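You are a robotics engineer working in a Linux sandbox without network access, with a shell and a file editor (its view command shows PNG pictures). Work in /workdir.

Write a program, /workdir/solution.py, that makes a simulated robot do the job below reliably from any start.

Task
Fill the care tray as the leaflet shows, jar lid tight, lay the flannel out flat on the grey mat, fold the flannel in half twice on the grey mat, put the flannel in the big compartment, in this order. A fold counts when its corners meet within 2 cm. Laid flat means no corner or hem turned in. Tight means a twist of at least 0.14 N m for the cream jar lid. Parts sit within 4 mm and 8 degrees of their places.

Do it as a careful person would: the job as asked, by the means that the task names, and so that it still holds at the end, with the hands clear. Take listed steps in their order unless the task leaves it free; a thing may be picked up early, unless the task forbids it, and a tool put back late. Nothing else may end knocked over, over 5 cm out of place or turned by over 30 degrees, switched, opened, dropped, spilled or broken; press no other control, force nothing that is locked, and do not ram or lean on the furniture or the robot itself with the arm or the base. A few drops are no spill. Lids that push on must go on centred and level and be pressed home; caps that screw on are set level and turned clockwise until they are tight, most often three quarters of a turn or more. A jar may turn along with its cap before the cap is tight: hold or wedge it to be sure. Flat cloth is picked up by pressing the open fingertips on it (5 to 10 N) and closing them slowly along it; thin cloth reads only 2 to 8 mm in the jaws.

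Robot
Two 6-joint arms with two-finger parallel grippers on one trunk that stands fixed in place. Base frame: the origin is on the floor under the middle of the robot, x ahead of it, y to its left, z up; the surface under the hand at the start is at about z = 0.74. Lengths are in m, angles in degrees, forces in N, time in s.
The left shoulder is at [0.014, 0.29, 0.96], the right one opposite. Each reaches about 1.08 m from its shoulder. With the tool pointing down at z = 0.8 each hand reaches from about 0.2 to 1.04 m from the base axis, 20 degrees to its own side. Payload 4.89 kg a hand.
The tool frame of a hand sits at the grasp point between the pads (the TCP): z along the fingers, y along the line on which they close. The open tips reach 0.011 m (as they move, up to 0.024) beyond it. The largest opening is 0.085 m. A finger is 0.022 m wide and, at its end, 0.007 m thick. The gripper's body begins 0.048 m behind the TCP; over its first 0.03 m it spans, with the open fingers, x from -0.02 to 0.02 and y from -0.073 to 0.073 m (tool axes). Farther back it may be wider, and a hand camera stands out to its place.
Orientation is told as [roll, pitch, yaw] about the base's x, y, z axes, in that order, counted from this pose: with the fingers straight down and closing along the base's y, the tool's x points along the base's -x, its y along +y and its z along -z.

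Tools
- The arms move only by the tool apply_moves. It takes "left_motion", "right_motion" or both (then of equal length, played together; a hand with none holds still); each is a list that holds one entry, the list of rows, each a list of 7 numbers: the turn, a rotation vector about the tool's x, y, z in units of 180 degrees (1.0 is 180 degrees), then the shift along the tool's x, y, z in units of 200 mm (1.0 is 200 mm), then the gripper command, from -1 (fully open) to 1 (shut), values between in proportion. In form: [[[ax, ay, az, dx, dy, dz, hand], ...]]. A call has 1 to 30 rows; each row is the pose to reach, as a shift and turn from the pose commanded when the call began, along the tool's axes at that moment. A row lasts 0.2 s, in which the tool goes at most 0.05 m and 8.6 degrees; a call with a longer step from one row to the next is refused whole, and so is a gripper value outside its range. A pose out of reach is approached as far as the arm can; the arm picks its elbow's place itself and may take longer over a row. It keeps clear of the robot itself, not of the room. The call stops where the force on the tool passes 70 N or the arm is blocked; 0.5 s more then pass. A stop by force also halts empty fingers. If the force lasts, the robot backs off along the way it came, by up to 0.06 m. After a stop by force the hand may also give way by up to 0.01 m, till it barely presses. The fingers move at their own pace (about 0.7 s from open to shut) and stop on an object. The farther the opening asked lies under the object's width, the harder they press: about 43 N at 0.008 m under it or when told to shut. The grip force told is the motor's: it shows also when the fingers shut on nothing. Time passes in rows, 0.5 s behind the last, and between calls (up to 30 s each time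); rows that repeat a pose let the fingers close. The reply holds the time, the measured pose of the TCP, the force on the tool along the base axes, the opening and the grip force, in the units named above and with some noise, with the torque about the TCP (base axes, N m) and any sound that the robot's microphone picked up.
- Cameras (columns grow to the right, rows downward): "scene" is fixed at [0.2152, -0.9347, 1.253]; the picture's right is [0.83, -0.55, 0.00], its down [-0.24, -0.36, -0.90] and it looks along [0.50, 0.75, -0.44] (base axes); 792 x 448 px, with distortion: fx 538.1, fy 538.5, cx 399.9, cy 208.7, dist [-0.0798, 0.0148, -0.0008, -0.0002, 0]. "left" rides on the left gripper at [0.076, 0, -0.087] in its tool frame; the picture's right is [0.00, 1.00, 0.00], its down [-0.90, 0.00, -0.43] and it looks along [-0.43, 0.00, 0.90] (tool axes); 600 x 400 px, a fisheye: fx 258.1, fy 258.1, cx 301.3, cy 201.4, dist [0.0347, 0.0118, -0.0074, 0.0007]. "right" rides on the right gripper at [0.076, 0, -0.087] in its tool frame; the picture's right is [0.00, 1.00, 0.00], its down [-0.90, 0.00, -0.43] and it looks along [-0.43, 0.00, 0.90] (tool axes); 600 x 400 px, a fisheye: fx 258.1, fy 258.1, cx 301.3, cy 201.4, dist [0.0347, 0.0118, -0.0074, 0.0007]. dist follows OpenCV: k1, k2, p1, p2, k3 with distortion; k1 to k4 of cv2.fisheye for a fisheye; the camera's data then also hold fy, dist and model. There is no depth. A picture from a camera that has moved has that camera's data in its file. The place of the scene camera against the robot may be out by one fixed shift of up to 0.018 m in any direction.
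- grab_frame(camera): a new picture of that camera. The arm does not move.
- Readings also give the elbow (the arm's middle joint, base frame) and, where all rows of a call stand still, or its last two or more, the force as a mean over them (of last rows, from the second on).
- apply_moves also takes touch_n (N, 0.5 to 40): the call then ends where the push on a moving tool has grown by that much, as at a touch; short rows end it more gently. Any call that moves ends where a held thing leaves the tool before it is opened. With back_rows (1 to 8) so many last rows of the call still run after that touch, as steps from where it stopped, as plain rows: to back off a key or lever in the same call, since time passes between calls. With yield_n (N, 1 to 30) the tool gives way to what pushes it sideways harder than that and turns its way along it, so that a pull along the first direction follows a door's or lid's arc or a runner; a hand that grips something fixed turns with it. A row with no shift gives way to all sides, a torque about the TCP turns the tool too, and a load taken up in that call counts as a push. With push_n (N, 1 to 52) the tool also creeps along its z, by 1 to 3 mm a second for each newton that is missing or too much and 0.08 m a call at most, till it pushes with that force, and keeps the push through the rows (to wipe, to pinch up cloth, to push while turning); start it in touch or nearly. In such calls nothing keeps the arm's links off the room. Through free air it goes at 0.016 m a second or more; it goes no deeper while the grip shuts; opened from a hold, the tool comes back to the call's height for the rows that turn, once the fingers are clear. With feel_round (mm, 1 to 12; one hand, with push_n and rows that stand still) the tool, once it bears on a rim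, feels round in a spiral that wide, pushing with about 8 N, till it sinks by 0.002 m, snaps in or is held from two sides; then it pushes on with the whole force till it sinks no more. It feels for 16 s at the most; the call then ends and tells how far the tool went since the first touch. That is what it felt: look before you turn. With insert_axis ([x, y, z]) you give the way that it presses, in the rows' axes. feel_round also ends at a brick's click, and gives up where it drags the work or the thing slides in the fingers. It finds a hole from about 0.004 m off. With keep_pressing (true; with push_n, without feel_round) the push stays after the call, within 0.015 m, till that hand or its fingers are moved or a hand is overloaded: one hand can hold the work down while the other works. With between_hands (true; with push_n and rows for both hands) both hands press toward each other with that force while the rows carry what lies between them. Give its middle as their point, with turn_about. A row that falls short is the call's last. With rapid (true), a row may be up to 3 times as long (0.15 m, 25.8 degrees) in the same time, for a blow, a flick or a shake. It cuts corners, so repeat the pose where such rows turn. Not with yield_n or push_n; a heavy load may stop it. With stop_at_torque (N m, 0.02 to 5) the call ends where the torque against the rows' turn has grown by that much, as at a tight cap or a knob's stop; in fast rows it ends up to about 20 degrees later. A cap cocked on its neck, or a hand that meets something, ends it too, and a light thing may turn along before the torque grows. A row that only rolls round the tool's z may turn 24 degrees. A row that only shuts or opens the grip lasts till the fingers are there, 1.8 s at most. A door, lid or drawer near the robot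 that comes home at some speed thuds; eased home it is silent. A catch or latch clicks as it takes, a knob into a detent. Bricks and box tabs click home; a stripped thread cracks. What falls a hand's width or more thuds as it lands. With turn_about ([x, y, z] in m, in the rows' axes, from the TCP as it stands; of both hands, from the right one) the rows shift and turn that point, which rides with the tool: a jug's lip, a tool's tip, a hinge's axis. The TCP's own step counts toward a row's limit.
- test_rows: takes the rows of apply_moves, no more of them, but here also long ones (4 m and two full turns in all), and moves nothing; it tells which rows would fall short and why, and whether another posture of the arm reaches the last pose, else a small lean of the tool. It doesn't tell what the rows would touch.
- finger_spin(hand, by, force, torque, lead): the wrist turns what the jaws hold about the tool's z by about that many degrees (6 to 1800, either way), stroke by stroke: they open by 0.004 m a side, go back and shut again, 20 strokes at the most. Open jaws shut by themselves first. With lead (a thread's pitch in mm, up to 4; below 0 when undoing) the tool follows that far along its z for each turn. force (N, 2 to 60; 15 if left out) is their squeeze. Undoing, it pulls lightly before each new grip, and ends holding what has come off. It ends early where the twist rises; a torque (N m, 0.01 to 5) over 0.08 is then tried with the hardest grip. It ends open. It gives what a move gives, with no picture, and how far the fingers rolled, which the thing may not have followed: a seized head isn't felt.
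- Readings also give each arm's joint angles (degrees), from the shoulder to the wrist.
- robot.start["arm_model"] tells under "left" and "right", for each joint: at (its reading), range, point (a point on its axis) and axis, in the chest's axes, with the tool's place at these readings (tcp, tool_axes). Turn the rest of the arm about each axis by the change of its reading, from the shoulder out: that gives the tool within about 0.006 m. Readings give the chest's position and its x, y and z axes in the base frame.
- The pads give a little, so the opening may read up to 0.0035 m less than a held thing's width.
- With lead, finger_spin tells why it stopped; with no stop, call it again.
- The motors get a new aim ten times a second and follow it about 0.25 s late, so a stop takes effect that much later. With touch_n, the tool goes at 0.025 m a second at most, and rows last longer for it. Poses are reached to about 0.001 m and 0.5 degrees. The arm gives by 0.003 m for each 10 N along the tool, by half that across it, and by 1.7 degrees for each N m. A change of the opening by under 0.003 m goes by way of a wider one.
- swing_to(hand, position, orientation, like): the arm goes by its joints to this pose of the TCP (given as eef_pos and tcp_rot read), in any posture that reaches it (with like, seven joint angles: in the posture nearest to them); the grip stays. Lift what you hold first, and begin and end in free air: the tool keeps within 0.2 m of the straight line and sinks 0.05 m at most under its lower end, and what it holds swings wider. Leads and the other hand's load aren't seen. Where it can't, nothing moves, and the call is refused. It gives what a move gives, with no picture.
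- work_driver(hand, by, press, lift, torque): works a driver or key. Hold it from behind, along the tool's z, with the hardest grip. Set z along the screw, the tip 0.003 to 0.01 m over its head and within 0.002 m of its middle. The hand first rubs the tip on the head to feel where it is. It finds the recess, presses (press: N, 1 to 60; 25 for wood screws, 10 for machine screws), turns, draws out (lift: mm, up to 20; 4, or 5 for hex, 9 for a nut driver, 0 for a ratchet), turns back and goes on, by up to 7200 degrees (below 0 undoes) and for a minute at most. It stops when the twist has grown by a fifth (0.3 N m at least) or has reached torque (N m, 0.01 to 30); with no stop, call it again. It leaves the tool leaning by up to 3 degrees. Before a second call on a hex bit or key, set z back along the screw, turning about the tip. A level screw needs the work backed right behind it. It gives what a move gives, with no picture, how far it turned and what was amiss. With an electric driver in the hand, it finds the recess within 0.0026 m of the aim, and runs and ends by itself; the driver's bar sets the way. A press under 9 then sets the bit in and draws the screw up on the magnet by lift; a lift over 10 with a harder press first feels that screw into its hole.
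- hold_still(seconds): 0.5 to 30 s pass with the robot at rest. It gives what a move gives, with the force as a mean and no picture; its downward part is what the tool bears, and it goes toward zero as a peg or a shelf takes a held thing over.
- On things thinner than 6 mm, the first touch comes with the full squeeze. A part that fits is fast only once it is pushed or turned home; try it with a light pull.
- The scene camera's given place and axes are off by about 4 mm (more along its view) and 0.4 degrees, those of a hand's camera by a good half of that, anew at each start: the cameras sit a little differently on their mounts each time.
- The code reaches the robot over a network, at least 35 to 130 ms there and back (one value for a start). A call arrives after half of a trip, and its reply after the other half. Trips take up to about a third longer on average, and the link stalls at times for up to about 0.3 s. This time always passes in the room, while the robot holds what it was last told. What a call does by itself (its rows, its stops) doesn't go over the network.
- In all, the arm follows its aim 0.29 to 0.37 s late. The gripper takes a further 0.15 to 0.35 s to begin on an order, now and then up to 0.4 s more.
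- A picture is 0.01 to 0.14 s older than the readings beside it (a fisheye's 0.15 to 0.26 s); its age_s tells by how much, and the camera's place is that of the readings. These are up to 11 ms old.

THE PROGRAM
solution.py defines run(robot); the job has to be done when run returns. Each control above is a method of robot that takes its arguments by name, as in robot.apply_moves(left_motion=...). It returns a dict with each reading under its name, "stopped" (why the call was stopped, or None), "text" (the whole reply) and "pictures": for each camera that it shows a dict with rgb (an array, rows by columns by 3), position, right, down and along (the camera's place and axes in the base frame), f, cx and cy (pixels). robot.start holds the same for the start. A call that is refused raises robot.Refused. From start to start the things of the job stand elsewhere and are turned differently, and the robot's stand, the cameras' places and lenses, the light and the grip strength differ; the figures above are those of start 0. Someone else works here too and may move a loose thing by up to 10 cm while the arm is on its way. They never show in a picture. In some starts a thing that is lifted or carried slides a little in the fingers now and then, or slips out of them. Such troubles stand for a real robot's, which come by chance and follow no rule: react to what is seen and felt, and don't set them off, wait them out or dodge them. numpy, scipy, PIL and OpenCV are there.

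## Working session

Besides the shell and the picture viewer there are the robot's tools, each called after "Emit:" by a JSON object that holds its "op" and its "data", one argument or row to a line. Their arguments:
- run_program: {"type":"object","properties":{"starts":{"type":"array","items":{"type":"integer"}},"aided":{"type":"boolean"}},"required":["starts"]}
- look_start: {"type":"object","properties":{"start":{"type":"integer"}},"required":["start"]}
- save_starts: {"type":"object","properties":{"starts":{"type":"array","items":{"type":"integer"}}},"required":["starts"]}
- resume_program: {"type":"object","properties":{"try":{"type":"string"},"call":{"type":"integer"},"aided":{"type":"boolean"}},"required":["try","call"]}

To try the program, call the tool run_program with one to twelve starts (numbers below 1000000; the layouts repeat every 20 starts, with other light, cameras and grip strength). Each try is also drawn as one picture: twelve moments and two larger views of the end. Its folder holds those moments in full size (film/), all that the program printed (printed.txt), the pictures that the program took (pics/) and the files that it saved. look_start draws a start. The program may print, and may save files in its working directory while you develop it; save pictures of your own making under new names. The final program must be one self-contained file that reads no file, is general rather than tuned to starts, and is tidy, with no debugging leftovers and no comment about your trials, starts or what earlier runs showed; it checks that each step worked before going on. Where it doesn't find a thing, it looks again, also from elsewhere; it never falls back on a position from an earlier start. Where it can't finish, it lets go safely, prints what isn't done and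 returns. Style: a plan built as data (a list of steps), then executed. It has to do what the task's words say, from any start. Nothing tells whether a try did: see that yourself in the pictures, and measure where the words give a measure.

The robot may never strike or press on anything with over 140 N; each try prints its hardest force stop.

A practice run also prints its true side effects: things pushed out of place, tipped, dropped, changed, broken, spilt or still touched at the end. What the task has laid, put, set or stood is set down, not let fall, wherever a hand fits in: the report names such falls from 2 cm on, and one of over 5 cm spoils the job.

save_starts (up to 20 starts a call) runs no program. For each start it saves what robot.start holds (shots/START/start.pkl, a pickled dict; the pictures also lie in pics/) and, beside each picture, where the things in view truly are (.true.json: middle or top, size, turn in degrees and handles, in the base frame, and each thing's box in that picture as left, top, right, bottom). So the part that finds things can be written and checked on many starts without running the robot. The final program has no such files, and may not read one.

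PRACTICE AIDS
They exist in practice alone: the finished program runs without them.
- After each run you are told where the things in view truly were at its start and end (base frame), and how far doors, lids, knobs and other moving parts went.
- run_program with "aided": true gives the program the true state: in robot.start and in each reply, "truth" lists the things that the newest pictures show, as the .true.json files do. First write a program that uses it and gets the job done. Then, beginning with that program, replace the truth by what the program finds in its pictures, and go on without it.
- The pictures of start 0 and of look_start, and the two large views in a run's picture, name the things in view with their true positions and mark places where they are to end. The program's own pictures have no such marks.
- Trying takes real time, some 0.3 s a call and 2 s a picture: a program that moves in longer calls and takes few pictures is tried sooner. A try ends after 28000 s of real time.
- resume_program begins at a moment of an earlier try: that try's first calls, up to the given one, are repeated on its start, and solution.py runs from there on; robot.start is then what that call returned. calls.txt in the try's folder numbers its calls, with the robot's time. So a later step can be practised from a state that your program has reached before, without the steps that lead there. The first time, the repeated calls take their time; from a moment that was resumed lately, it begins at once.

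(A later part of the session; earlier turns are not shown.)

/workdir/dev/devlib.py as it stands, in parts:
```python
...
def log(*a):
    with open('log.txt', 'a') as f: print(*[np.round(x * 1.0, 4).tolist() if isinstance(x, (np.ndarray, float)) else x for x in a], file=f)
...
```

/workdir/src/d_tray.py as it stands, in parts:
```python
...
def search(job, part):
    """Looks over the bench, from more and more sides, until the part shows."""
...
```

View /workdir/view/a.png

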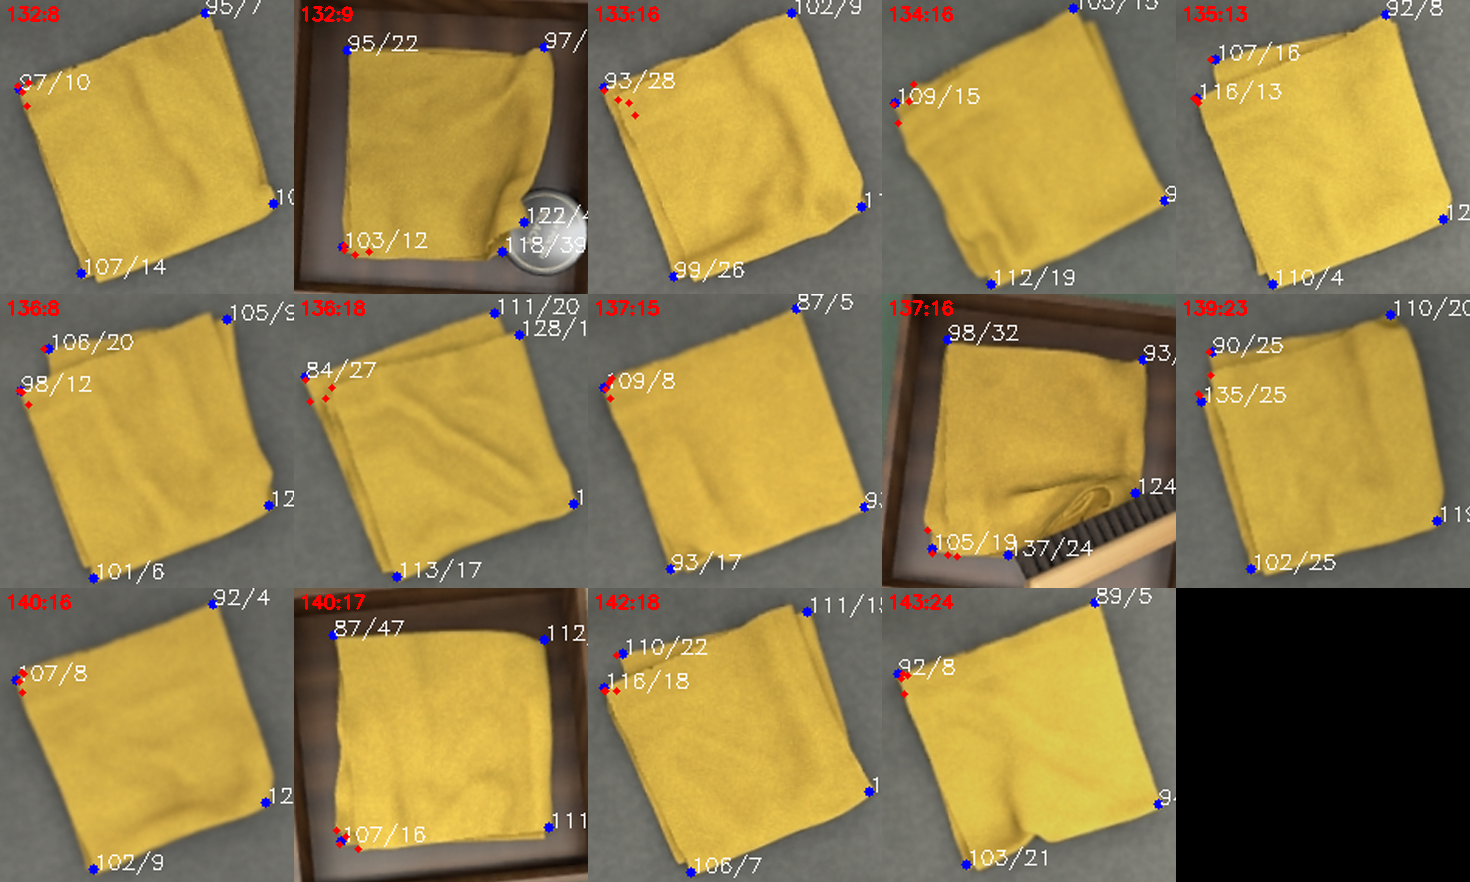

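```bash
cd /workdir; cat dev/an9.py; cat dev/an7.py | head -60; cat dev/corners.py | head -60; cat dev/devlib.py
```

```text
import sys, glob, re, numpy as np
for r in sys.argv[1:]:
  for d in sorted(glob.glob(f'/workdir/runs/{r}_start*')):
    for l in open(d+'/log.txt'):
        if l.startswith(('LOC fold2','LOC stowed')):
            tag=l.split()[1]; a=np.array(eval(l[l.index('[['):l.index(']]')+2])); 
            if tag=='fold2': o=np.argsort(a[:,2])
            a=a[o]; g=np.linalg.norm(a[:,None]-a[None],axis=-1).max(); g2=np.linalg.norm((a[:,None]-a[None])[...,:2],axis=-1).max(); b=a[:3]; g3=np.linalg.norm(b[:,None]-b[None],axis=-1).max()
            print(d[14:].replace('_start',':').ljust(8),tag.ljust(6),'along',*['%3d'%x for x in a[:,0]],' lat',*['%3d'%x for x in a[:,1]],' z',*['%2d'%x for x in a[:,2]-a[:,2].min()],' gap %d flat %d low3 %d'%(g,g2,g3))
import sys, os; sys.path.insert(0,'/workdir/dev')
from corners import *
# usage: an7.py TAG RUNS  silhouette features against the true gap
out=[]
for r in sys.argv[2:]:
  for d in sorted(glob.glob(f'/workdir/runs/{r}_start*')):
    last=None
    for l in open(d+'/log.txt'):
        w=l.split()
        if w and w[0]=='SHOW':
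            if w[2]==sys.argv[1] and last!=w[2]:
                f=d+'/p%03d.pkl'%int(w[1])
                try: v=load_view(f,logged(d,'mat')[1])
                except Exception: continue
                if v.hand=='right': v=load_view(f,logged(d,'tray')[1])
                T=np.array(v.truth['flannel']['own_corners']); m=np.array(v.truth['flannel']['centre'][:2])
                D=np.sort(np.linalg.norm(T[:,None]-T[None],axis=-1)[np.triu_indices(4,1)]); D2=np.sort(np.linalg.norm((T[:,None]-T[None])[...,:2],axis=-1)[np.triu_indices(4,1)])
                k=1 if w[2]=='fold1' else -1
                c=spot_cloth([v],m,0.3,MAT_TOP+(0.003 if w[2]=='fold1' else 0.006 if w[2]=='fold2' else 0.011))
                if c is None or D[k]>0.06: continue
                box,size=c.box(20 if w[2]!='stowed' else 0); loc=(c.outline-box.xy)@box.R[:2,:2]; ext=np.ptp(loc,axis=0)
                rect=np.sort(cv2.minAreaRect(c.outline.astype(np.float32)*1000)[1])
                corners,flaws=c.flaws(box.yaw); sq=corners+flaws; sides=np.linalg.norm(sq-np.roll(sq,-1,0),axis=1)
                out.append((D[k],'%s gap %2d xy %2d share %.3f box %s ext %s rect %s sides %s flaws %s'%(d[14:].replace('_start',':').ljust(8),D[k]*1e3,D2[k]*1e3,c.share,np.round(size*1e3).astype(int),np.round(ext*1e3).astype(int),np.round(rect).astype(int),np.round(sides*1e3).astype(int),np.round(np.linalg.norm(flaws,axis=1)*1e3).astype(int))))
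            last=w[2]
for _,t in sorted(out): print(t)
import sys, glob, re; sys.path.insert(0, '/workdir'); sys.path.insert(0, '/workdir/dev')
from solution import *
def logged(d, key):
    l = next(l for l in open(d + '/log.txt') if l.startswith(key + ' '))
    v = [float(x) for x in re.findall(r'-?\d+\.?\d*(?:e-?\d+)?', l)]
    return Pose(np.array(v[:3]), yawed(v[3])), np.array(v[4:])
def shows(run, tag):
    for d in sorted(glob.glob(f'/workdir/runs/{run}_start*')):
        for l in open(d + '/log.txt'):
            w = l.split()
            if w and w[0] == 'SHOW' and (tag is None or w[2] in tag):
                mat, me = logged(d, 'mat'); v = load_view(d + '/p%03d.pkl' % int(w[1]), me)
                if v.hand == 'right': v = load_view(d + '/p%03d.pkl' % int(w[1]), logged(d, 'tray')[1])
                yield d.split('start')[-1], int(w[1]), w[2], v, mat
if __name__ == '__main__':
    tiles = []
    for s, n, tag, v, mat in shows(sys.argv[1], sys.argv[2].split(',')):
        cl = spot_cloth([v], mat.xy, 0.3); T = np.array(v.truth['flannel']['own_corners']); box, size = cl.box(0)
        for c in cl.corners(box.yaw):
            t = T[np.linalg.norm(T[:, :2] - c, axis=1).argmin()]; m = c + 0.022 * unit(cl.middle - c)
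            ch = Chart([v], m - 0.04, m + 0.04, MAT_TOP + 0.003, 0.0005); im = chart_image(ch)[:160, :160].copy(); cv2.circle(im, chart_px(ch, t), 2, (0, 0, 255), -1)
            cv2.putText(im, '%s:%d z%d' % (s, n, (t[2] - 0.743) * 1e3), (2, 12), 0, 0.45, (255, 255, 255), 1); tiles.append(im)
    while len(tiles) % 12: tiles.append(tiles[0] * 0)
    cv2.imwrite('/workdir/view/a.png', np.vstack([np.hstack(tiles[k:k + 12]) for k in range(0, len(tiles), 12)]))

# ---- development only
import pickle, time, os, sys
class Spy:
    """Logs every call into log.txt and keeps the pictures."""
    def __init__(s, robot):
        s.r = robot; s.start = robot.start; s.Refused = robot.Refused; s.n = 0; s.read = {k: v for k, v in robot.start.items() if k != 'pictures'}; s.truth = {t['name']: t for t in robot.start.get('truth') or []}
    def __getattr__(s, name):
        def f(**kw):
            t = time.time(); rep = getattr(s.r, name)(**kw)
            if name != 'test_rows': s.n += 1
            for th in rep.get('truth') or []: s.truth[th['name']] = th
            s.read.update({k: v for k, v in rep.items() if k != 'pictures'})
            if name == 'grab_frame':
                pickle.dump({'pic': dict(rep['pictures'][kw['camera']]), 'cam': kw['camera'], 'read': s.read}, open('p%03d.pkl' % s.n, 'wb'))
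                log('#%d pic %s' % (s.n, kw['camera']), fltxt(rep))
            elif name == 'test_rows': log('   test', rep['text'][:150])
            else:
                hs = [h for h in HANDS if h + '_motion' in kw or kw.get('hand') == h]
                extra = [l for l in rep['text'].split('\n') if not l.startswith(('clock', 'left_', 'right_', 'chest', 'left joints', 'right joints'))]
                log('#%d %s t=%.0f' % (s.n, name[:5], rep['clock']), {k: v for k, v in kw.items() if 'motion' not in k} or '', *['%s %s %s F%s w%.4f' % (h[0], rep[h + '_eef_pos'], rep[h + '_tcp_rot'], rep[h + '_force'], rep[h + '_width']) for h in hs], *[e.replace('the force on the tool changed by as much as was asked; the commanded pose now lies on the row\'s line, as far along as the tool got', 'touch') for e in extra])
            return rep
        return f
def fltxt(rep):
    for t in rep.get('truth') or []:
        if t['name'] == 'flannel': return 'FL %s open %s top %s' % (t['own_corners'], t['lies_open'], t['top_z'])
    return ''
def log(*a):
    with open('log.txt', 'a') as f: print(*[np.round(x * 1.0, 4).tolist() if isinstance(x, (np.ndarray, float)) else x for x in a], file=f)
def variant():
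    import fcntl
    with open('/workdir/dev/queue', 'r+') as f:
        fcntl.flock(f, fcntl.LOCK_EX); L = f.read().strip().split('\n'); f.seek(0); f.truncate(); f.write('\n'.join(L[1:]) + '\n')
    log('VARIANT', L[0]); return eval(L[0])
def load_view(f, mount=np.zeros(6)):
    d = pickle.load(open(f, 'rb')); r = d['read']; h = d['cam']
    tool = Pose(np.array(r[h + '_eef_pos']), Rotation.from_euler('xyz', r[h + '_tcp_rot'], degrees=True).as_matrix() @ DOWN)
    v = View(d['pic'], tool, r[h + '_width'], mount); v.truth = {t['name']: t for t in r.get('truth') or []}; v.hand = h; return v
def chart_image(ch): return np.ascontiguousarray(np.clip(ch.rgb * (0.35 + 0.65 * ch.seen[..., None]), 0, 255).astype(np.uint8)[::-1, ::-1, ::-1])
def chart_px(ch, p): return (int(round(ch.rgb.shape[1] - 1 - (p[1] - ch.low[1]) / ch.cell)), int(round(ch.rgb.shape[0] - 1 - (p[0] - ch.low[0]) / ch.cell)))
SHOWN = [0]; STORY = []
def show(job, cloth, tag, pair=None):
    ch = cloth.chart; im = chart_image(ch); t = job.arms.robot.truth.get('flannel')
    for tip in cloth.tips:
        cv2.circle(im, chart_px(ch, tip.xy), 3, (255, 0, 0), -1); cv2.putText(im, '%d/%d' % (tip.angle, tip.rough), chart_px(ch, tip.xy), 0, 0.45, (255, 255, 255), 1)
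    for k in range(0, len(pair or []), 2): cv2.line(im, chart_px(ch, pair[k].xy), chart_px(ch, pair[min(k + 1, len(pair) - 1)].xy), (255, 0, 255), 1 if len(pair) > 1 else 9)
    txt = '%s s%.2f' % (tag, cloth.share)
    if t:
        c = np.array(t['own_corners'])
        for q in c: cv2.circle(im, chart_px(ch, q), 2, (0, 0, 255), -1)
        txt += ' o%.2f' % t['lies_open']
        D = np.linalg.norm(c[:, None] - c[None], axis=-1); d = np.sort(D[np.triu_indices(4, 1)])
        if tag == 'fold1': txt += ' gap %d %d' % tuple(d[:2] * 1000)
        if tag in ('fold2', 'stowed'): txt += ' gap %d' % (d[-1] * 1000)
        if tag in ('fold1', 'fold2', 'stowed'):
            b = cloth.box(20 if tag != 'stowed' else wrap(job.tray.yaw, 90) + 90)[0]; loc = np.round(((c - c.mean(0)) @ b.R) * 1000).astype(int); log('LOC', tag, loc.tolist(), np.round(cloth.box(20)[1] * 1000)); STORY.append(str(loc.tolist()).replace(' ', ''))
    x, y = chart_px(ch, cloth.middle); r = 200; im = cv2.copyMakeBorder(im, r, r, r, r, cv2.BORDER_CONSTANT)[y:y + 2 * r, x:x + 2 * r].copy()
    cv2.putText(im, txt, (5, 390), 0, 0.6, (0, 0, 0), 4); cv2.putText(im, txt, (5, 390), 0, 0.6, (255, 255, 255), 1)
    cv2.imwrite('c%02d.png' % SHOWN[0], im); SHOWN[0] += 1
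    STORY.append(txt)
    log('SHOW', job.arms.robot.n, txt, fltxt({'truth': [t] if t else []}))
def start_number(): return int(os.getcwd().split('start')[-1])
def snap(job, cam, xy=None): pass
def peek(job, hand):
    if hand == "scene":
        rgb = job.arms.call("grab_frame", camera=hand)["pictures"][hand]["rgb"]; im = cv2.resize(np.ascontiguousarray(rgb[40:240, 260:460, ::-1]), (400, 400)); cv2.imwrite("c%02d.png" % SHOWN[0], im); SHOWN[0] += 1; return
    rgb = job.arms.call('grab_frame', camera=hand)['pictures'][hand]['rgb']; im = np.ascontiguousarray(rgb[:, 100:500, ::-1])
    cv2.putText(im, '%s w%.1f' % (hand, job.arms.width(hand) * 1e3), (5, 20), 0, 0.7, (255, 255, 255), 2)
    cv2.imwrite('c%02d.png' % SHOWN[0], im); SHOWN[0] += 1
def own_sheet(cols=6, scale=0.8):
    import glob; sys.path.insert(0, '/workdir/dev'); from mont import mont
    fs = sorted(glob.glob('c??.png'))
    if fs: mont(fs, cols, '/workdir/view/e.png', scale)
def err(job, part, pose):
    t = job.arms.robot.truth.get(part.name)
    if not t: return ''
    e = (pose.carry((0, 0, part.height / 2)) - t['centre']) * 1e3
    return 'ERR %s yaw %.0f tilt %s' % (np.round(e @ yawed(job.arms.pose('right').yaw), 1).tolist(), wrap(pose.yaw - t['yaw'], part.symmetry) if part.symmetry else 0, t['tilt'])

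def glance(view, points, tag):
    im = np.ascontiguousarray(np.clip(view.rgb, 0, 255).astype(np.uint8)[..., ::-1]); px = view.project(points)
    for q in px[[0, -1]][:, [0, -1]].reshape(-1, 2): cv2.circle(im, (int(q[0]), int(q[1])), 2, (0, 0, 255), -1)
    im = np.ascontiguousarray(im[:, 100:500]); cv2.putText(im, tag, (5, 390), 0, 0.6, (255, 255, 255), 1)
    cv2.imwrite('c%02d.png' % SHOWN[0], im); SHOWN[0] += 1; STORY.append(tag); log('SHOW', 0, tag, 's0')


import traceback, dataclasses
def wrapped(name, before=None, after=None):
    f = globals()[name]
    def g(job, *a, **k):
        if before: safe(before, job, *a)
        r = f(job, *a, **k)
        if after: safe(after, job, r, *a)
        return r
    globals()[name] = g
def safe(f, *a):
    try: f(*a)
    except Exception: log('DEVERR', traceback.format_exc()[-300:].replace('\n', ' | '))
def now(job): return 't%d' % job.arms.readings['clock']
def truth_of(job, part):
    t = job.arms.robot.truth.get(part.name)
    return t and {k: t[k] for k in ('centre', 'yaw', 'tilt')}
def solid_pic(job, r, part, views, xy):
    pose, strength = r; ims = []
    for v in views:
        im = np.ascontiguousarray(np.clip(v.rgb, 0, 255).astype(np.uint8)[..., ::-1]); px = v.project(pose.carry(part.solid))
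        cv2.polylines(im, [cv2.convexHull(np.int32(px))], True, (0, 0, 255), 1); c = np.int32(v.project(pose.p))
        im = cv2.copyMakeBorder(im, 100, 100, 100, 100, cv2.BORDER_CONSTANT)[np.clip(c[1], 0, 399) + 30:, np.clip(c[0], 0, 599) + 30:][:140, :140]; ims.append(im)
    cv2.imwrite('f%02d.png' % FITS[0], np.hstack(ims)); FITS[0] += 1
    t = truth_of(job, part)
    log('SOLID', job.arms.robot.n, part.name, 'str %.2f' % strength, 'tilt %.0f yaw %.0f' % (np.degrees(np.arccos(pose.R[2, 2])), pose.yaw), 'err', t and np.round((pose.p - t['centre']) * 1e3).tolist(), t)
FITS = [0]; TOUCH = [0]
def instrument():
    wrapped('spread', lambda job, cloth, tips, neat: show(job, cloth, 'N' if neat else 'R', tips))
    wrapped('drag_out', lambda job, tip, bite: show(job, job.cloth, 'D%d' % (bite * 1e3), [tip]))
    wrapped('iron', lambda job, *a: show(job, job.cloth, 'iron'))
    wrapped('touch_down', lambda *a: TOUCH.__setitem__(0, TOUCH[0] + 1))
    wrapped('pinch', lambda *a: TOUCH.__setitem__(0, 0), lambda job, r, nips: log('PINCH', TOUCH[0], *['%s%.1f' % (h[0], job.arms.width(h) * 1e3) for h in nips]))
    wrapped('put_cloth_down', lambda job: log('PUTDOWN', now(job), repr(sys.exc_info()[1])[:110]))
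    wrapped('pull_off', lambda job, hand: log('CLINGS', hand))
    wrapped('hang_in_half', None, lambda job, r, *a: show(job, r, 'fold%d' % job.folds))
    wrapped('check_square', lambda job, cloth: (job.room_beside_tray(cloth.middle) == 0 and show(job, cloth, 'stowed'), log('SQUARE', cloth.extent(job.lengthwise), cloth.side_lengths(job.lengthwise))))
    wrapped('sight', None, lambda job, r, part: log('SIGHT', part.name, err(job, part, r[0])))
    wrapped('feel_top', None, lambda job, r, part, h: log('TOP', part.name, '%.1f' % (r * 1e3)))
    wrapped('fit_solid', None, solid_pic)
    wrapped('fetch', lambda job, part, pose, turns: log('FETCH', part.name, turns))
    wrapped('search', lambda job, part: log('SEARCH', part.name))
def logged_step(step):
    def act_of(f):
        def act(job, *things):
            log('STEP', f.__name__, *[p.name for p in things], now(job))
            try: f(job, *things)
            except Exception as e:
                log('TROUBLE', now(job), type(e).__name__, e, '' if isinstance(e, Trouble) else traceback.format_exc()[-600:].replace('\n', ' | ')); raise
            if f.__name__ == 'find_mat': log('mat', job.mat.p, job.mat.yaw, job.mount_error['left'])
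            if f.__name__ in ('find_tray', 'clear_mat'): log('tray', job.tray.p, job.tray.yaw, job.mount_error['right'])
            if f.__name__ == 'lay_flat': safe(show, job, job.cloth, 'FLAT')
        return act
    return dataclasses.replace(step, act=act_of(step.act), mend=tuple(map(act_of, step.mend)))
final_run = run
```

```bash
cd /workdir; cat > dev/an10.py <<'E'
import sys, glob, re, numpy as np
# layer-wise corners after fold 2: TL BL BT TT (top/bottom of the strip, leading/trailing)
def FL(l): return np.array(eval(l[l.index('[['):l.index(']]')+2]))
for r in sys.argv[1:]:
  for d in sorted(glob.glob(f'/workdir/runs/{r}_start*')):
    flat=f1=None; w=''; lastloc=None; prev=None
    for l in open(d+'/log.txt'):
        if l.startswith('LOC'): lastloc=FL(l)
        if l.startswith('PINCH'): w=l.strip()[6:]
        if l.startswith('SHOW') and 'FL [[' in l:
            tag=l.split()[2]; C=FL(l[l.index('FL [['):])
            if tag=='fold1':
                f1=C; loc1=lastloc; flat=prev
            elif tag=='fold2' and f1 is not None:
                a=np.array([np.cos(np.radians(20)),np.sin(np.radians(20))]); o=np.argsort(f1[:,:2]@a); near,far=o[:2],o[2:]
                top=lambda p:sorted(p,key=lambda k:flat[k,0])   # near hem of the flat cloth trails -> top
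                TL,BL=top(near); TT,BT=top(far); q=lastloc[[TL,BL,BT,TT]]; q=q-np.r_[np.median(q[:,:2],0),q[:,2].min()]
                g=np.linalg.norm(q[:,None]-q[None],axis=-1).max()
                print(d[14:].replace('_start',':').ljust(8),'gap %2d'%g,'along',*['%3d'%x for x in q[:,0]],' lat',*['%3d'%x for x in q[:,1]],' z',*['%2d'%x for x in q[:,2]],'| f1 B-T near',(loc1[BL]-loc1[TL]).tolist(),'far',(loc1[BT]-loc1[TT]).tolist(),'len T %d B %d'%(loc1[TT,0]-loc1[TL,0],loc1[BT,0]-loc1[BL,0]),w)
                f1=None
            prev=C
E
python3 dev/an10.py 052 053 054 056 | sort -k3 -n
```

```text
052:83   gap 12 along  -8   0   2   0  lat   2   1  -1  -2  z  0  5  6  8 | f1 B-T near [-3, 0, -9] far [1, -1, -1] len T 261 B 265 
053:89   gap 12 along  -8   0   1   0  lat   2  -4   1  -1  z  0  0  5  9 | f1 B-T near [8, -11, -3] far [0, -3, -4] len T 266 B 258 
052:99   gap 13 along  -9   1   2  -1  lat   5  -1   1  -5  z  0  0  1  5 | f1 B-T near [1, -1, -2] far [9, -4, 0] len T 257 B 265 
053:96   gap 13 along  -6   3   6  -3  lat  -2  -3   3   2  z  0  0  5 11 | f1 B-T near [-1, -2, 0] far [3, 0, -7] len T 265 B 269 
054:106  gap 13 along  -8   0   4   0  lat  -6   4   0   0  z  0  0  1  6 | f1 B-T near [-7, -2, -2] far [-2, -1, -2] len T 265 B 270 
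056:137  gap 13 along  -8   1   3  -1  lat   1  -1  -4   2  z  0  0  1  4 | f1 B-T near [-4, -1, -1] far [-4, -1, -3] len T 266 B 266 1 l3.8 r4.4
052:117  gap 14 along  -8   2   4  -2  lat   3  -3  -1   1  z  0  0  7 12 | f1 B-T near [0, -1, -4] far [4, -5, -5] len T 264 B 268 
052:81   gap 14 along -12   0   1   0  lat   2   0   0  -2  z  0  2  4  7 | f1 B-T near [-7, -1, -2] far [-3, 1, -4] len T 263 B 267 
056:132  gap 14 along -11   2   3  -2  lat   0  -6   1   0  z  1  0  1  4 | f1 B-T near [-5, -1, -2] far [-3, -1, -1] len T 266 B 268 1 l3.7 r2.0
053:80   gap 15 along  -9   1   3  -1  lat   5  -6   0   0  z  0  0  2  5 | f1 B-T near [-2, -1, -1] far [3, -1, -1] len T 264 B 269 
053:82   gap 15 along  -7   1   2  -1  lat   4  -2   2  -4  z  0  1  4 12 | f1 B-T near [1, 0, -2] far [7, 0, -5] len T 264 B 270 
054:113  gap 15 along  -2   9   0   0  lat   1  -3   9  -1  z  0  4  4  6 | f1 B-T near [-5, 1, -14] far [3, -2, -1] len T 261 B 269 
056:143  gap 15 along -10   0   2   0  lat   3  -3  -1   1  z  0  0  2 11 | f1 B-T near [-4, -1, -1] far [-2, -1, -7] len T 267 B 269 1 l2.8 r3.2
053:88   gap 16 along  -4  12   2  -2  lat  -2  -5   4   2  z  0  4  2  8 | f1 B-T near [-5, -2, -6] far [0, -1, -2] len T 264 B 269 
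056:140  gap 16 along  -9   1   3  -1  lat   2  -3  -2   2  z  0  1 10 10 | f1 B-T near [-6, -2, -5] far [-3, -2, -2] len T 264 B 267 1 l3.2 r1.9
052:84   gap 17 along  -9   0   3   0  lat   4   0   0  -4  z  0  0  5 13 | f1 B-T near [-1, -1, 0] far [-1, 2, -10] len T 265 B 265 
054:111  gap 17 along  -7   5   5  -5  lat  -2 -10   2   2  z  0  3  3  8 | f1 B-T near [-3, -3, -3] far [-1, -1, -2] len T 266 B 268 
054:115  gap 17 along  -9   2   4  -2  lat   0  -1   4   0  z  0  1  2 16 | f1 B-T near [-2, -2, -3] far [4, 2, -12] len T 263 B 269 
053:86   gap 18 along  -4  -5  10   4  lat   2 -11   0   0  z  0  2  5  8 | f1 B-T near [10, -12, -4] far [2, -2, -1] len T 266 B 258 
056:136  gap 18 along  -1  12  -3   1  lat   6   4  -4 -10  z  0  7  8  8 | f1 B-T near [-6, -1, -6] far [-2, -1, -4] len T 264 B 268 1 l3.6 r3.3
053:85   gap 19 along  -5  -2   7   2  lat   5 -13   3  -3  z  0  0  5  9 | f1 B-T near [8, -13, -5] far [1, -3, -2] len T 264 B 257 
054:109  gap 19 along  -2  -3  11   2  lat   2 -14  -1   1  z  0  1  5 12 | f1 B-T near [-2, -3, -2] far [3, 1, -9] len T 264 B 269 
053:98   gap 20 along  -9   2   0   0  lat   3   2  -6  -2  z  0  1 13 18 | f1 B-T near [-4, -1, -1] far [0, -12, -9] len T 264 B 268 
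053:92   gap 21 along  -6   4   8  -4  lat -10   1   5  -1  z  0  3  3 11 | f1 B-T near [1, -1, -6] far [11, -3, -8] len T 258 B 268 
054:104  gap 24 along  -2  21   0   0  lat  -1  -5   1   2  z  0  1  1  8 | f1 B-T near [-5, -1, -2] far [0, -1, -2] len T 264 B 269 
054:116  gap 24 along  -6   6   7  -7  lat   3   1  -2  -1  z  0  4  4 24 | f1 B-T near [-5, -2, -1] far [8, -1, -21] len T 253 B 266 
056:142  gap 25 along  -3  19   0   0  lat  -3 -12   4   3  z  0  0  0  8 | f1 B-T near [-6, -2, -2] far [-2, -2, -3] len T 264 B 268 1 l3.8 r2.2
056:133  gap 26 along  -2 -11  11   2  lat  -3  -4   9   3  z  0  9  4 12 | f1 B-T near [7, 7, -4] far [5, 1, -5] len T 266 B 264 1 l2.9 r2.9
056:134  gap 27 along  -1   7   1 -11  lat  -5 -12   5   8  z  0  4  1  1 | f1 B-T near [1, 0, -6] far [4, -1, -1] len T 265 B 268 1 l3.3 r3.1
054:100  gap 28 along  -6  18  -1   1  lat  -3 -15   3   7  z  0  1  0  7 | f1 B-T near [-4, 2, -9] far [-3, -1, -2] len T 267 B 268 
056:135  gap 28 along  -2  20   0   0  lat   0 -17   2   0  z  0  0  1  3 | f1 B-T near [-6, -2, 0] far [-3, -1, -1] len T 266 B 269 1 l3.0 r1.5
056:139  gap 28 along  -4  -6  19   4  lat   5   4  -7  -4  z  0  2  4  6 | f1 B-T near [6, -1, -1] far [7, -4, 2] len T 266 B 267 1 l2.8 r1.9
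052:105  gap 29 along  -4  17  -2   2  lat  -7 -11  11   7  z  0  0  0 11 | f1 B-T near [-14, -6, -9] far [-7, 4, -3] len T 261 B 268 
054:104  gap 29 along -25   0   4   0  lat   0   0   3  -4  z  0  1  5  8 | f1 B-T near [-4, 1, -7] far [7, 2, -1] len T 258 B 269 
054:107  gap 29 along  -2  22  -1   1  lat   0 -11   8   0  z  0  2  0  4 | f1 B-T near [-5, -1, -3] far [-3, 2, -1] len T 266 B 268 
052:87   gap 31 along -12   0   0   0  lat  16   4  -4 -10  z  0 13  4 10 | f1 B-T near [-3, -2, -7] far [-1, -2, -2] len T 264 B 266 
052:102  gap 32 along  -5  -1  26   1  lat   0   3 -11   0  z  0  9  2  9 | f1 B-T near [2, -1, -2] far [4, -3, -1] len T 263 B 265 
056:136  gap 37 along -10  21   1  -1  lat   0 -21   2   0  z  0  0  0  2 | f1 B-T near [-4, -1, -3] far [-2, -2, -1] len T 267 B 269 1 l3.7 r2.4
052:114  gap 46 along -33   2  11  -2  lat   9   1  -1 -10  z  0  0  3  9 | f1 B-T near [-12, -10, 9] far [10, -3, -10] len T 225 B 247 
052:108  gap 117 along -32  25  50 -25  lat  40 -46 -40  50  z  5  0 10  9 | f1 B-T near [-6, 2, -3] far [-12, -12, -6] len T 261 B 255 
```

```bash
cd /workdir; awk '/STEP fold_again/{f=1} f{print} /SHOW.*fold2/{if(f) exit}' runs/056_start135/log.txt | cut -c1-330; awk '/STEP fold_again/{f=1} f{print} /SHOW.*fold2/{if(f) exit}' runs/056_start137/log.txt | cut -c1-330; grep -B14 "SHOW.*fold2" runs/054_start107/log.txt | cut -c1-300 | head -20
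```

```text
STEP fold_again t587
#226 apply t=592  l [0.6441, 0.2014, 0.8707] [-0.1, 0.0, -70.1] F[0.4, 0.7, 0.6] w0.0341 r [0.688, 0.084, 0.8661] [0.2, -14.8, 110.1] F[0.9, 0.5, 0.0] w0.0338
#227 apply t=595  l [0.6445, 0.2009, 0.7868] [-0.1, 0.1, -70.1] F[0.7, 0.3, 0.2] w0.0341 r [0.6869, 0.0845, 0.7843] [-0.3, -15.0, 109.6] F[-0.3, 0.2, -0.5] w0.0338
#228 apply t=596  l [0.6442, 0.2017, 0.7741] [0.4, -0.3, -70.1] F[0.1, 0.7, 0.3] w0.0341 r [0.6874, 0.0838, 0.7695] [0.3, -14.9, 110.0] F[0.9, -0.5, 0.5] w0.0338
#229 apply t=604 {'push_n': 8} l [0.6449, 0.2028, 0.7699] [0.1, -27.8, -69.4] F[0.0, -0.5, 9.9] w0.0030 r [0.6873, 0.0858, 0.7692] [-0.4, -15.2, 110.2] F[-2.5, -1.1, 7.9] w0.0015
PINCH 1 l3.0 r1.5
#230 apply t=606  l [0.6443, 0.2005, 0.8032] [-0.4, -27.9, -70.2] F[0.2, 0.0, -0.8] w0.0024 r [0.6877, 0.0834, 0.8051] [0.2, -15.1, 110.1] F[0.0, 0.2, 0.2] w0.0015
#231 pic left FL [[0.531, 0.153, 0.745], [0.543, 0.161, 0.746], [0.74, 0.242, 0.744], [0.738, 0.243, 0.743]] open 0.43 top 0.8
#232 apply t=609  l [0.7585, 0.2424, 0.9093] [0.3, -27.9, -69.9] F[-0.8, 0.7, -0.2] w0.0024 r [0.8006, 0.1281, 0.9115] [-2.0, -15.3, 110.6] F[-0.5, -0.1, 0.7] w0.0015
#233 apply t=614  l [0.5555, 0.1697, 0.7764] [22.0, -26.3, -80.5] F[0.0, 0.3, -1.0] w0.0024 r [0.5961, 0.0529, 0.7768] [-20.6, -14.0, 115.0] F[0.2, 0.1, 0.8] w0.0015
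#234 apply t=616  l [0.5412, 0.1647, 0.7762] [22.1, -26.3, -80.5] F[-0.3, 0.1, -0.2] w0.0305 r [0.5818, 0.0476, 0.7763] [-20.6, -14.0, 115.0] F[-0.9, -0.5, -0.2] w0.0297
#235 apply t=618  l [0.5301, 0.1742, 0.8796] [0.3, -0.1, -70.0] F[-0.6, 0.0, -0.6] w0.0305 r [0.5762, 0.0379, 0.8798] [-0.2, -0.1, 110.0] F[-0.4, 0.4, 0.4] w0.0297
#236 apply t=622  r [0.4799, -0.3331, 1.0201] [0.2, 0.2, -0.3] F[0.3, -0.4, -0.1] w0.0297
#237 apply t=625  l [0.6792, 0.1305, 0.9328] [0.0, 0.1, -0.1] F[-0.6, -0.3, -0.7] w0.0850
#238 pic left FL [[0.695, 0.203, 0.743], [0.667, 0.211, 0.743], [0.669, 0.212, 0.746], [0.67, 0.214, 0.744]] open 0.27 top 0.763
LOC fold2 [[16, -13, -1], [-7, 4, -1], [-5, 4, 2], [-4, 6, 0]] [144.0, 133.0]
SHOW 238 fold2 s0.28 o0.27 gap 29 FL [[0.695, 0.203, 0.743], [0.667, 0.211, 0.743], [0.669, 0.212, 0.746], [0.67, 0.214, 0.744]] open 0.27 top 0.763
STEP fold_again t705
#312 apply t=711  l [0.6461, 0.2562, 0.8706] [0.1, 0.0, -71.0] F[-0.7, -0.1, 0.3] w0.0340 r [0.6882, 0.1355, 0.8659] [0.1, -14.8, 109.1] F[-0.6, -0.2, -0.3] w0.0342
#313 apply t=712  l [0.644, 0.2535, 0.7859] [0.1, 0.1, -70.9] F[-0.2, 0.5, 0.9] w0.0340 r [0.6844, 0.1376, 0.7862] [0.0, -14.9, 109.0] F[0.2, 0.4, -0.7] w0.0342
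#314 apply t=714  l [0.644, 0.2535, 0.7749] [0.1, 0.0, -70.4] F[-0.2, 0.5, -0.1] w0.0340 r [0.6851, 0.1383, 0.769] [0.0, -14.9, 109.5] F[0.6, 0.1, 0.1] w0.0342
#315 apply t=727 {'push_n': 8} l [0.6447, 0.2548, 0.769] [0.1, -28.1, -71.0] F[-1.3, -0.5, 8.1] w0.0038 r [0.6845, 0.1383, 0.7693] [-0.1, -15.3, 109.3] F[-1.9, -2.2, 9.5] w0.0044
PINCH 1 l3.8 r4.4
#316 apply t=728  l [0.645, 0.2522, 0.8028] [-0.1, -27.9, -70.9] F[0.3, -0.5, -0.5] w0.0035 r [0.6849, 0.1369, 0.8052] [-0.3, -14.8, 109.3] F[0.7, 0.2, 0.7] w0.0042
#317 pic left FL [[0.537, 0.216, 0.749], [0.543, 0.217, 0.748], [0.752, 0.289, 0.746], [0.753, 0.288, 0.743]] open 0.44 top 0.796
#318 apply t=732  l [0.76, 0.2936, 0.9085] [-0.2, -27.9, -70.4] F[1.0, 0.4, 0.4] w0.0035 r [0.7987, 0.1746, 0.9112] [-7.6, -17.6, 111.4] F[0.8, -0.2, -0.3] w0.0042
#319 apply t=736  l [0.556, 0.2199, 0.7758] [22.2, -26.4, -81.2] F[-0.5, 0.1, 0.2] w0.0023 r [0.5951, 0.1051, 0.7758] [-20.6, -14.1, 114.6] F[0.1, -0.3, 0.8] w0.0042
#320 apply t=738  l [0.5413, 0.2141, 0.7762] [22.2, -26.4, -81.2] F[0.7, -0.4, 0.1] w0.0303 r [0.5813, 0.1004, 0.7754] [-20.7, -14.1, 114.6] F[1.2, 0.6, -0.1] w0.0300
#321 apply t=740  l [0.5293, 0.2238, 0.8794] [0.3, -0.1, -70.9] F[0.0, 0.6, 0.4] w0.0303 r [0.5739, 0.0935, 0.8795] [0.0, -0.1, 109.3] F[0.3, 1.0, -0.4] w0.0300
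#322 apply t=744  r [0.4803, -0.2843, 1.0202] [0.1, -0.2, 0.0] F[-0.2, -0.1, 1.0] w0.0300
#323 apply t=748  l [0.6821, 0.1844, 0.9336] [0.3, 0.2, 0.3] F[0.3, 0.0, 0.0] w0.0851
#324 pic left FL [[0.679, 0.263, 0.743], [0.669, 0.262, 0.743], [0.675, 0.265, 0.747], [0.682, 0.261, 0.744]] open 0.26 top 0.762
LOC fold2 [[3, -1, -1], [-7, 2, -1], [0, 3, 3], [5, -4, 0]] [137.0, 133.0]
SHOW 324 fold2 s0.27 o0.26 gap 13 FL [[0.679, 0.263, 0.743], [0.669, 0.262, 0.743], [0.675, 0.265, 0.747], [0.682, 0.261, 0.744]] open 0.26 top 0.762
#116 apply t=288  l [0.7486, 0.1512, 0.7726] [-0.3, 0.2, -70.1] F[0.3, -0.8, -0.3] w0.0335 r [0.7896, 0.0372, 0.7693] [-0.3, -15.1, 109.9] F[0.1, 0.0, 0.3] w0.0345
#117 apply t=300 {'push_n': 8} l [0.7513, 0.1538, 0.7698] [0.7, -28.7, -70.4] F[2.4, 1.8, 12.3] w0.0024 r [0.7894, 0.0385, 0.7697] [-0.2, -14.9, 109.9] F[-3.1, 0.8, 9.3] w0.0035
#118 apply t=301  l [0.7463, 0.1495, 0.802] [-0.3, -27.6, -70.4] F[-0.4, 0.0, 0.4] w0.0024 r [0.7901, 0.0369, 0.8043] [0.0, -14.8, 109.8] F[-1.0, 0.1, -0.8] w0.0035
#119 pic left FL [[0.844, 0.191, 0.744], [0.839, 0.195, 0.743], [0.635, 0.11, 0.745], [0.649, 0.115, 0.747]] open 0.43 top 0.797
SHOW 0 under0.00 s0
#120 apply t=305  l [0.8623, 0.1925, 0.9091] [-0.1, -28.0, -70.0] F[0.5, -0.4, 1.0] w0.0024 r [0.897, 0.0744, 0.9106] [-17.3, -17.8, 114.5] F[-0.4, 0.3, 0.6] w0.0026
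HANG 0.0024 0.0026
#121 apply t=309  l [0.656, 0.1182, 0.7751] [22.1, -26.1, -80.2] F[0.3, 0.7, 0.3] w0.0024 r [0.6975, 0.0046, 0.7761] [-20.7, -13.9, 114.8] F[-0.1, 0.8, 1.1] w0.0026
#122 apply t=311  l [0.6422, 0.1131, 0.7748] [22.1, -26.1, -80.3] F[-0.6, 0.4, -0.3] w0.0305 r [0.6832, -0.0002, 0.7764] [-20.7, -13.9, 114.8] F[-0.2, 0.3, 0.8] w0.0306
#123 apply t=313  l [0.6303, 0.1228, 0.8799] [0.3, 0.0, -70.2] F[-0.1, -0.4, 0.1] w0.0305 r [0.6774, -0.0096, 0.8802] [0.0, 0.0, 109.6] F[0.5, -0.9, 0.1] w0.0306
#124 apply t=317  r [0.4799, -0.3853, 1.019] [0.2, -0.1, 0.2] F[-0.2, -0.4, 0.3] w0.0306
#125 apply t=321  l [0.7808, 0.0819, 0.9332] [0.1, 0.4, 0.1] F[-0.5, -0.6, -0.7] w0.0854
#126 pic left FL [[0.77, 0.164, 0.747], [0.765, 0.171, 0.743], [0.793, 0.161, 0.745], [0.767, 0.163, 0.743]] open 0.28 top 0.767
LOC fold2 [[-4, 1, 3], [-6, 9, -1], [17, -10, 1], [-7, 1, -1]] [145.0, 138.0]
SHOW 126 fold2 s0.29 o0.28 gap 29 FL [[0.77, 0.164, 0.747], [0.765, 0.171, 0.743], [0.793, 0.161, 0.745], [0.767, 0.163, 0.743]] open 0.28 top 0.767
```

```bash
cd /workdir; cat > dev/an11.py <<'E'
import sys, glob, re, numpy as np
from scipy.spatial.transform import Rotation as Ro
def FL(l): return np.array(eval(l[l.index('[['):l.index(']]')+2]))
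def hand(l,h):
    m=re.search(r' %s (\[.*?\]) (\[.*?\]) F(\[.*?\]) w([\d.]+)'%h,l)
    if not m: return None
    p=np.array(eval(m[1])); R=Ro.from_euler('xyz',eval(m[2]),degrees=True).as_matrix()@np.diag([-1,1,-1.]); return p+0.023*R[:,2],float(m[4])*1e3,eval(m[3])
rows=[]
for r in sys.argv[1:]:
  for d in sorted(glob.glob(f'/workdir/runs/{r}_start*')):
    flat=f1=None; lastloc=None; prev=None
    for l in open(d+'/log.txt'):
        if l.startswith('LOC'): lastloc=FL(l)
        if f1 is not None and l.startswith('#') and 'apply' in l and hand(l,'l') and hand(l,'r'):
            if 'push_n' in l and mid is None: nip=(hand(l,'l'),hand(l,'r'))
            elif nip and len(ws)<3: ws.append(hand(l,'l')[1])
        if f1 is not None and nip and ' pic ' in l and mid is None: mid=FL(l)
        if l.startswith('SHOW') and 'FL [[' in l:
            tag=l.split()[2]; C=FL(l[l.index('FL [['):])
            if tag=='fold1': f1=C; flat=prev; nip=None; mid=None; ws=[]
            elif tag=='fold2' and f1 is not None and nip:
                a=np.array([np.cos(np.radians(20)),np.sin(np.radians(20))]); o=np.argsort(f1[:,:2]@a); near,far=o[:2],o[2:]
                top=lambda p:sorted(p,key=lambda k:flat[k,0])
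                TL,BL=top(near); TT,BT=top(far); q=lastloc[[TL,BL,BT,TT]]; q=q-np.r_[np.median(q[:,:2],0),q[:,2].min()]
                g=np.linalg.norm(q[:,None]-q[None],axis=-1).max()
                a=f1[BT,:2]-f1[BL,:2]; a/=np.linalg.norm(a); b=np.array([-a[1],a[0]]); A=np.c_[a,b]*1e3
                cB=(f1[BT,:2]+f1[BL,:2])/2; cT=(f1[TT,:2]+f1[TL,:2])/2; L=nip[0][0][:2]; Rr=nip[1][0][:2]
                rows.append((q[1,0]-q[2,0],d[14:].replace('_start',':').ljust(8)+' gap %2d '%g+'along '+' '.join('%3d'%x for x in q[:,0])+' | L-cB %5.1f %5.1f  L-cT %5.1f  R-cB %5.1f'%(*((L-cB)@A),((L-cT)@A)[0],((Rr-cB)@A)[0])+' w %.1f>%s r%.1f'%(nip[0][1],'/'.join('%.1f'%w for w in ws),nip[1][1])+' | moved TL BL BT TT '+' '.join('%3d'%((mid[k,:2]-f1[k,:2])@A)[0] for k in (TL,BL,BT,TT))+' lat '+' '.join('%3d'%((mid[k,:2]-f1[k,:2])@A)[1] for k in (TL,BL,BT,TT))))
                f1=None
            prev=C
for _,t in sorted(rows): print(t)
E
python3 dev/an11.py 052 053 054 056
```

```text
052:102  gap 32 along  -5  -1  26   1 | L-cB  -1.7  -9.2  L-cT   0.9  R-cB   1.1 w 2.3>2.2/2.2/2.2 r1.7 | moved TL BL BT TT  28  25 -14 -21 lat   8  10  -3  -6
056:139  gap 28 along  -4  -6  19   4 | L-cB  -5.1  -6.2  L-cT   1.5  R-cB  -4.4 w 2.8>2.3/2.3/2.3 r1.9 | moved TL BL BT TT  25  25 -11 -16 lat   7   8  -6  -7
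052:108  gap 117 along -32  25  50 -25 | L-cB   7.0  -3.1  L-cT  -2.5  R-cB  12.3 w 4.4>2.1/2.1/2.1 r4.6 | moved TL BL BT TT  20   9 -20 -23 lat  -3  -3 -10 -14
056:133  gap 26 along  -2 -11  11   2 | L-cB  -2.9  -9.8  L-cT   3.5  R-cB  -5.6 w 2.9>2.9/2.9/2.9 r2.9 | moved TL BL BT TT  26  16 -24 -30 lat  -2  -6   3   2
053:86   gap 18 along  -4  -5  10   4 | L-cB  -4.8  -3.7  L-cT   0.4  R-cB  -8.4 w 4.0>3.8/3.6/2.7 r4.7 | moved TL BL BT TT  23  21 -22 -25 lat  -1  -1   1   0
054:109  gap 19 along  -2  -3  11   2 | L-cB   4.9  -8.0  L-cT   5.0  R-cB   3.0 w 4.8>4.2/4.2/2.6 r5.0 | moved TL BL BT TT  23  21 -18 -20 lat   2   3   0   0
053:85   gap 19 along  -5  -2   7   2 | L-cB  -4.7  -1.7  L-cT  -0.3  R-cB  -8.5 w 3.2>3.2/3.2/3.2 r3.0 | moved TL BL BT TT  23  19 -20 -23 lat  -1  -1   1  -2
052:114  gap 46 along -33   2  11  -2 | L-cB  -3.6 -10.4  L-cT  -4.3  R-cB  -2.7 w 4.6>2.5/2.5/2.5 r3.7 | moved TL BL BT TT  17  19 -15 -17 lat  -4  -3  -2  -1
053:92   gap 21 along  -6   4   8  -4 | L-cB   0.8  -9.2  L-cT   6.5  R-cB   3.2 w 2.9>2.4/2.4/2.4 r1.5 | moved TL BL BT TT  23  19 -20 -22 lat  -1   0   4   0
054:104  gap 29 along -25   0   4   0 | L-cB  -1.3  -9.1  L-cT   0.3  R-cB  -0.9 w 3.4>2.9/2.9/2.9 r3.9 | moved TL BL BT TT  19  18 -19 -20 lat  -1   0   0  -1
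054:106  gap 13 along  -8   0   4   0 | L-cB   5.9 -10.1  L-cT   1.1  R-cB   4.6 w 2.4>2.4/2.4/2.4 r5.7 | moved TL BL BT TT  27  26 -16 -23 lat  -2   4  -8 -11
052:84   gap 17 along  -9   0   3   0 | L-cB   1.2  -9.8  L-cT   0.3  R-cB  -0.3 w 4.8>4.3/4.1/4.1 r1.9 | moved TL BL BT TT  21  18 -22 -26 lat  -2  -1   0  -2
053:96   gap 13 along  -6   3   6  -3 | L-cB   2.2  -9.3  L-cT   2.5  R-cB   2.4 w 3.2>2.7/2.7/2.7 r4.6 | moved TL BL BT TT  24  21 -19 -23 lat   3   4   0  -1
052:117  gap 14 along  -8   2   4  -2 | L-cB  -0.8  -4.7  L-cT   0.6  R-cB   1.1 w 3.1>2.6/2.6/2.6 r2.3 | moved TL BL BT TT  20  18 -21 -22 lat   1   0   1  -1
052:83   gap 12 along  -8   0   2   0 | L-cB   0.3  -8.4  L-cT  -0.5  R-cB   0.1 w 4.2>3.7/3.4/2.9 r2.9 | moved TL BL BT TT  22  19 -18 -21 lat   0   1   3   2
053:80   gap 15 along  -9   1   3  -1 | L-cB   1.6  -9.2  L-cT   2.3  R-cB   2.0 w 2.9>2.9/2.9/2.9 r2.5 | moved TL BL BT TT  21  19 -19 -20 lat  -1   0  -1  -3
054:115  gap 17 along  -9   2   4  -2 | L-cB   0.8  -7.8  L-cT   2.0  R-cB   2.2 w 2.6>2.6/2.6/2.6 r3.9 | moved TL BL BT TT  23  20 -21 -23 lat   0   1   2  -1
056:137  gap 13 along  -8   1   3  -1 | L-cB   1.2  -7.8  L-cT  -2.3  R-cB  -0.1 w 3.8>3.5/3.5/2.3 r4.4 | moved TL BL BT TT  22  19 -18 -22 lat   0   2  -1  -1
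056:140  gap 16 along  -9   1   3  -1 | L-cB   1.6  -8.1  L-cT  -2.9  R-cB   2.1 w 3.2>2.8/2.8/2.8 r1.9 | moved TL BL BT TT  28  26 -21 -23 lat   2   4   3   0
056:143  gap 15 along -10   0   2   0 | L-cB   3.3  -9.2  L-cT   0.9  R-cB   2.8 w 2.8>2.8/2.8/2.8 r3.2 | moved TL BL BT TT  21  19 -20 -22 lat  -1   0   0  -1
052:81   gap 14 along -12   0   1   0 | L-cB   4.2 -12.4  L-cT  -1.0  R-cB   3.3 w 4.0>3.3/3.3/3.3 r2.0 | moved TL BL BT TT  24  22 -19 -22 lat  -1   0  -1  -3
052:99   gap 13 along  -9   1   2  -1 | L-cB  -0.6  -5.2  L-cT   4.3  R-cB   1.4 w 2.4>2.4/2.4/2.1 r2.7 | moved TL BL BT TT  22  20 -18 -17 lat  -1   0   0  -1
053:82   gap 15 along  -7   1   2  -1 | L-cB  -1.4 -10.5  L-cT   2.7  R-cB  -2.3 w 4.2>4.2/4.2/3.9 r2.9 | moved TL BL BT TT  22  19 -22 -24 lat   2   2   2   0
053:89   gap 12 along  -8   0   1   0 | L-cB  -1.6  -5.8  L-cT   2.3  R-cB  -6.2 w 2.7>2.7/2.7/2.6 r2.9 | moved TL BL BT TT  20  19 -18 -21 lat   0   0   0  -2
054:116  gap 24 along  -6   6   7  -7 | L-cB   5.9  -6.7  L-cT   7.4  R-cB   3.5 w 4.1>3.5/3.5/3.5 r2.7 | moved TL BL BT TT  24  22 -16 -20 lat  -1   0   1   0
056:132  gap 14 along -11   2   3  -2 | L-cB   1.9 -10.2  L-cT  -1.4  R-cB   0.4 w 3.7>2.6/2.6/2.6 r2.0 | moved TL BL BT TT  23  19 -21 -23 lat   0   1   3   0
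052:87   gap 31 along -12   0   0   0 | L-cB   4.0  -7.9  L-cT   1.8  R-cB   2.6 w 4.6>1.9/1.9/1.9 r1.8 | moved TL BL BT TT  20  18 -20 -21 lat   5   6  -5 -12
054:111  gap 17 along  -7   5   5  -5 | L-cB   3.8  -9.4  L-cT   1.5  R-cB   0.4 w 2.8>2.8/2.8/2.6 r2.3 | moved TL BL BT TT  23  19 -20 -27 lat   0   0   0  -1
053:98   gap 20 along  -9   2   0   0 | L-cB   6.1  -2.3  L-cT   4.7  R-cB   7.4 w 5.5>2.3/2.3/2.3 r2.7 | moved TL BL BT TT  23  19 -20 -18 lat   1   2   6  -3
056:134  gap 27 along  -1   7   1 -11 | L-cB  -1.8  -7.7  L-cT   0.6  R-cB  -0.8 w 3.3>2.6/2.6/2.6 r3.1 | moved TL BL BT TT  21  18 -35 -39 lat   1   0  13  12
054:113  gap 15 along  -2   9   0   0 | L-cB   1.5 -10.3  L-cT   0.2  R-cB   1.8 w 2.4>1.7/1.7/1.0 r2.7 | moved TL BL BT TT  20  18 -29 -26 lat  -2   0  10   6
053:88   gap 16 along  -4  12   2  -2 | L-cB   5.3 -10.7  L-cT   2.7  R-cB   3.4 w 3.2>2.3/2.3/2.3 r2.4 | moved TL BL BT TT  24  17 -25 -29 lat  -1   0   0  -1
056:136  gap 18 along  -1  12  -3   1 | L-cB   3.3 -10.3  L-cT  -0.2  R-cB   3.1 w 3.6>2.4/2.4/2.4 r3.3 | moved TL BL BT TT  14  12 -28 -30 lat   0   0   0  -2
054:100  gap 28 along  -6  18  -1   1 | L-cB   4.9  -8.4  L-cT   1.8  R-cB   3.3 w 3.2>2.3/2.3/2.3 r2.1 | moved TL BL BT TT  20  10 -28 -28 lat  -3  -3   6   5
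056:142  gap 25 along  -3  19   0   0 | L-cB   1.5 -10.2  L-cT  -2.3  R-cB   1.5 w 3.8>3.7/3.7/3.7 r2.2 | moved TL BL BT TT  24  16 -31 -31 lat  -6  -3   8   6
052:105  gap 29 along  -4  17  -2   2 | L-cB   8.3  -6.6  L-cT  -2.4  R-cB   0.5 w 4.6>4.0/4.0/2.6 r2.0 | moved TL BL BT TT  14  12 -27 -29 lat  -9  -3   6   5
056:135  gap 28 along  -2  20   0   0 | L-cB   2.8  -8.8  L-cT  -1.5  R-cB   1.8 w 3.0>2.4/2.4/2.4 r1.5 | moved TL BL BT TT  21  13 -30 -31 lat  -3  -4   7   4
056:136  gap 37 along -10  21   1  -1 | L-cB   3.0 -10.5  L-cT   0.4  R-cB   1.5 w 3.7>2.3/2.3/2.3 r2.4 | moved TL BL BT TT  20  15 -30 -31 lat  -4  -3   7   3
054:104  gap 24 along  -2  21   0   0 | L-cB   3.8  -8.8  L-cT   1.2  R-cB   1.6 w 2.7>2.2/2.2/2.2 r2.9 | moved TL BL BT TT  25  13 -27 -29 lat   3   4   0  -4
054:107  gap 29 along  -2  22  -1   1 | L-cB   6.7 -10.4  L-cT   3.1  R-cB   3.7 w 2.4>2.4/2.4/2.4 r3.5 | moved TL BL BT TT  26  16 -31 -30 lat  -3  -1  10   6
```

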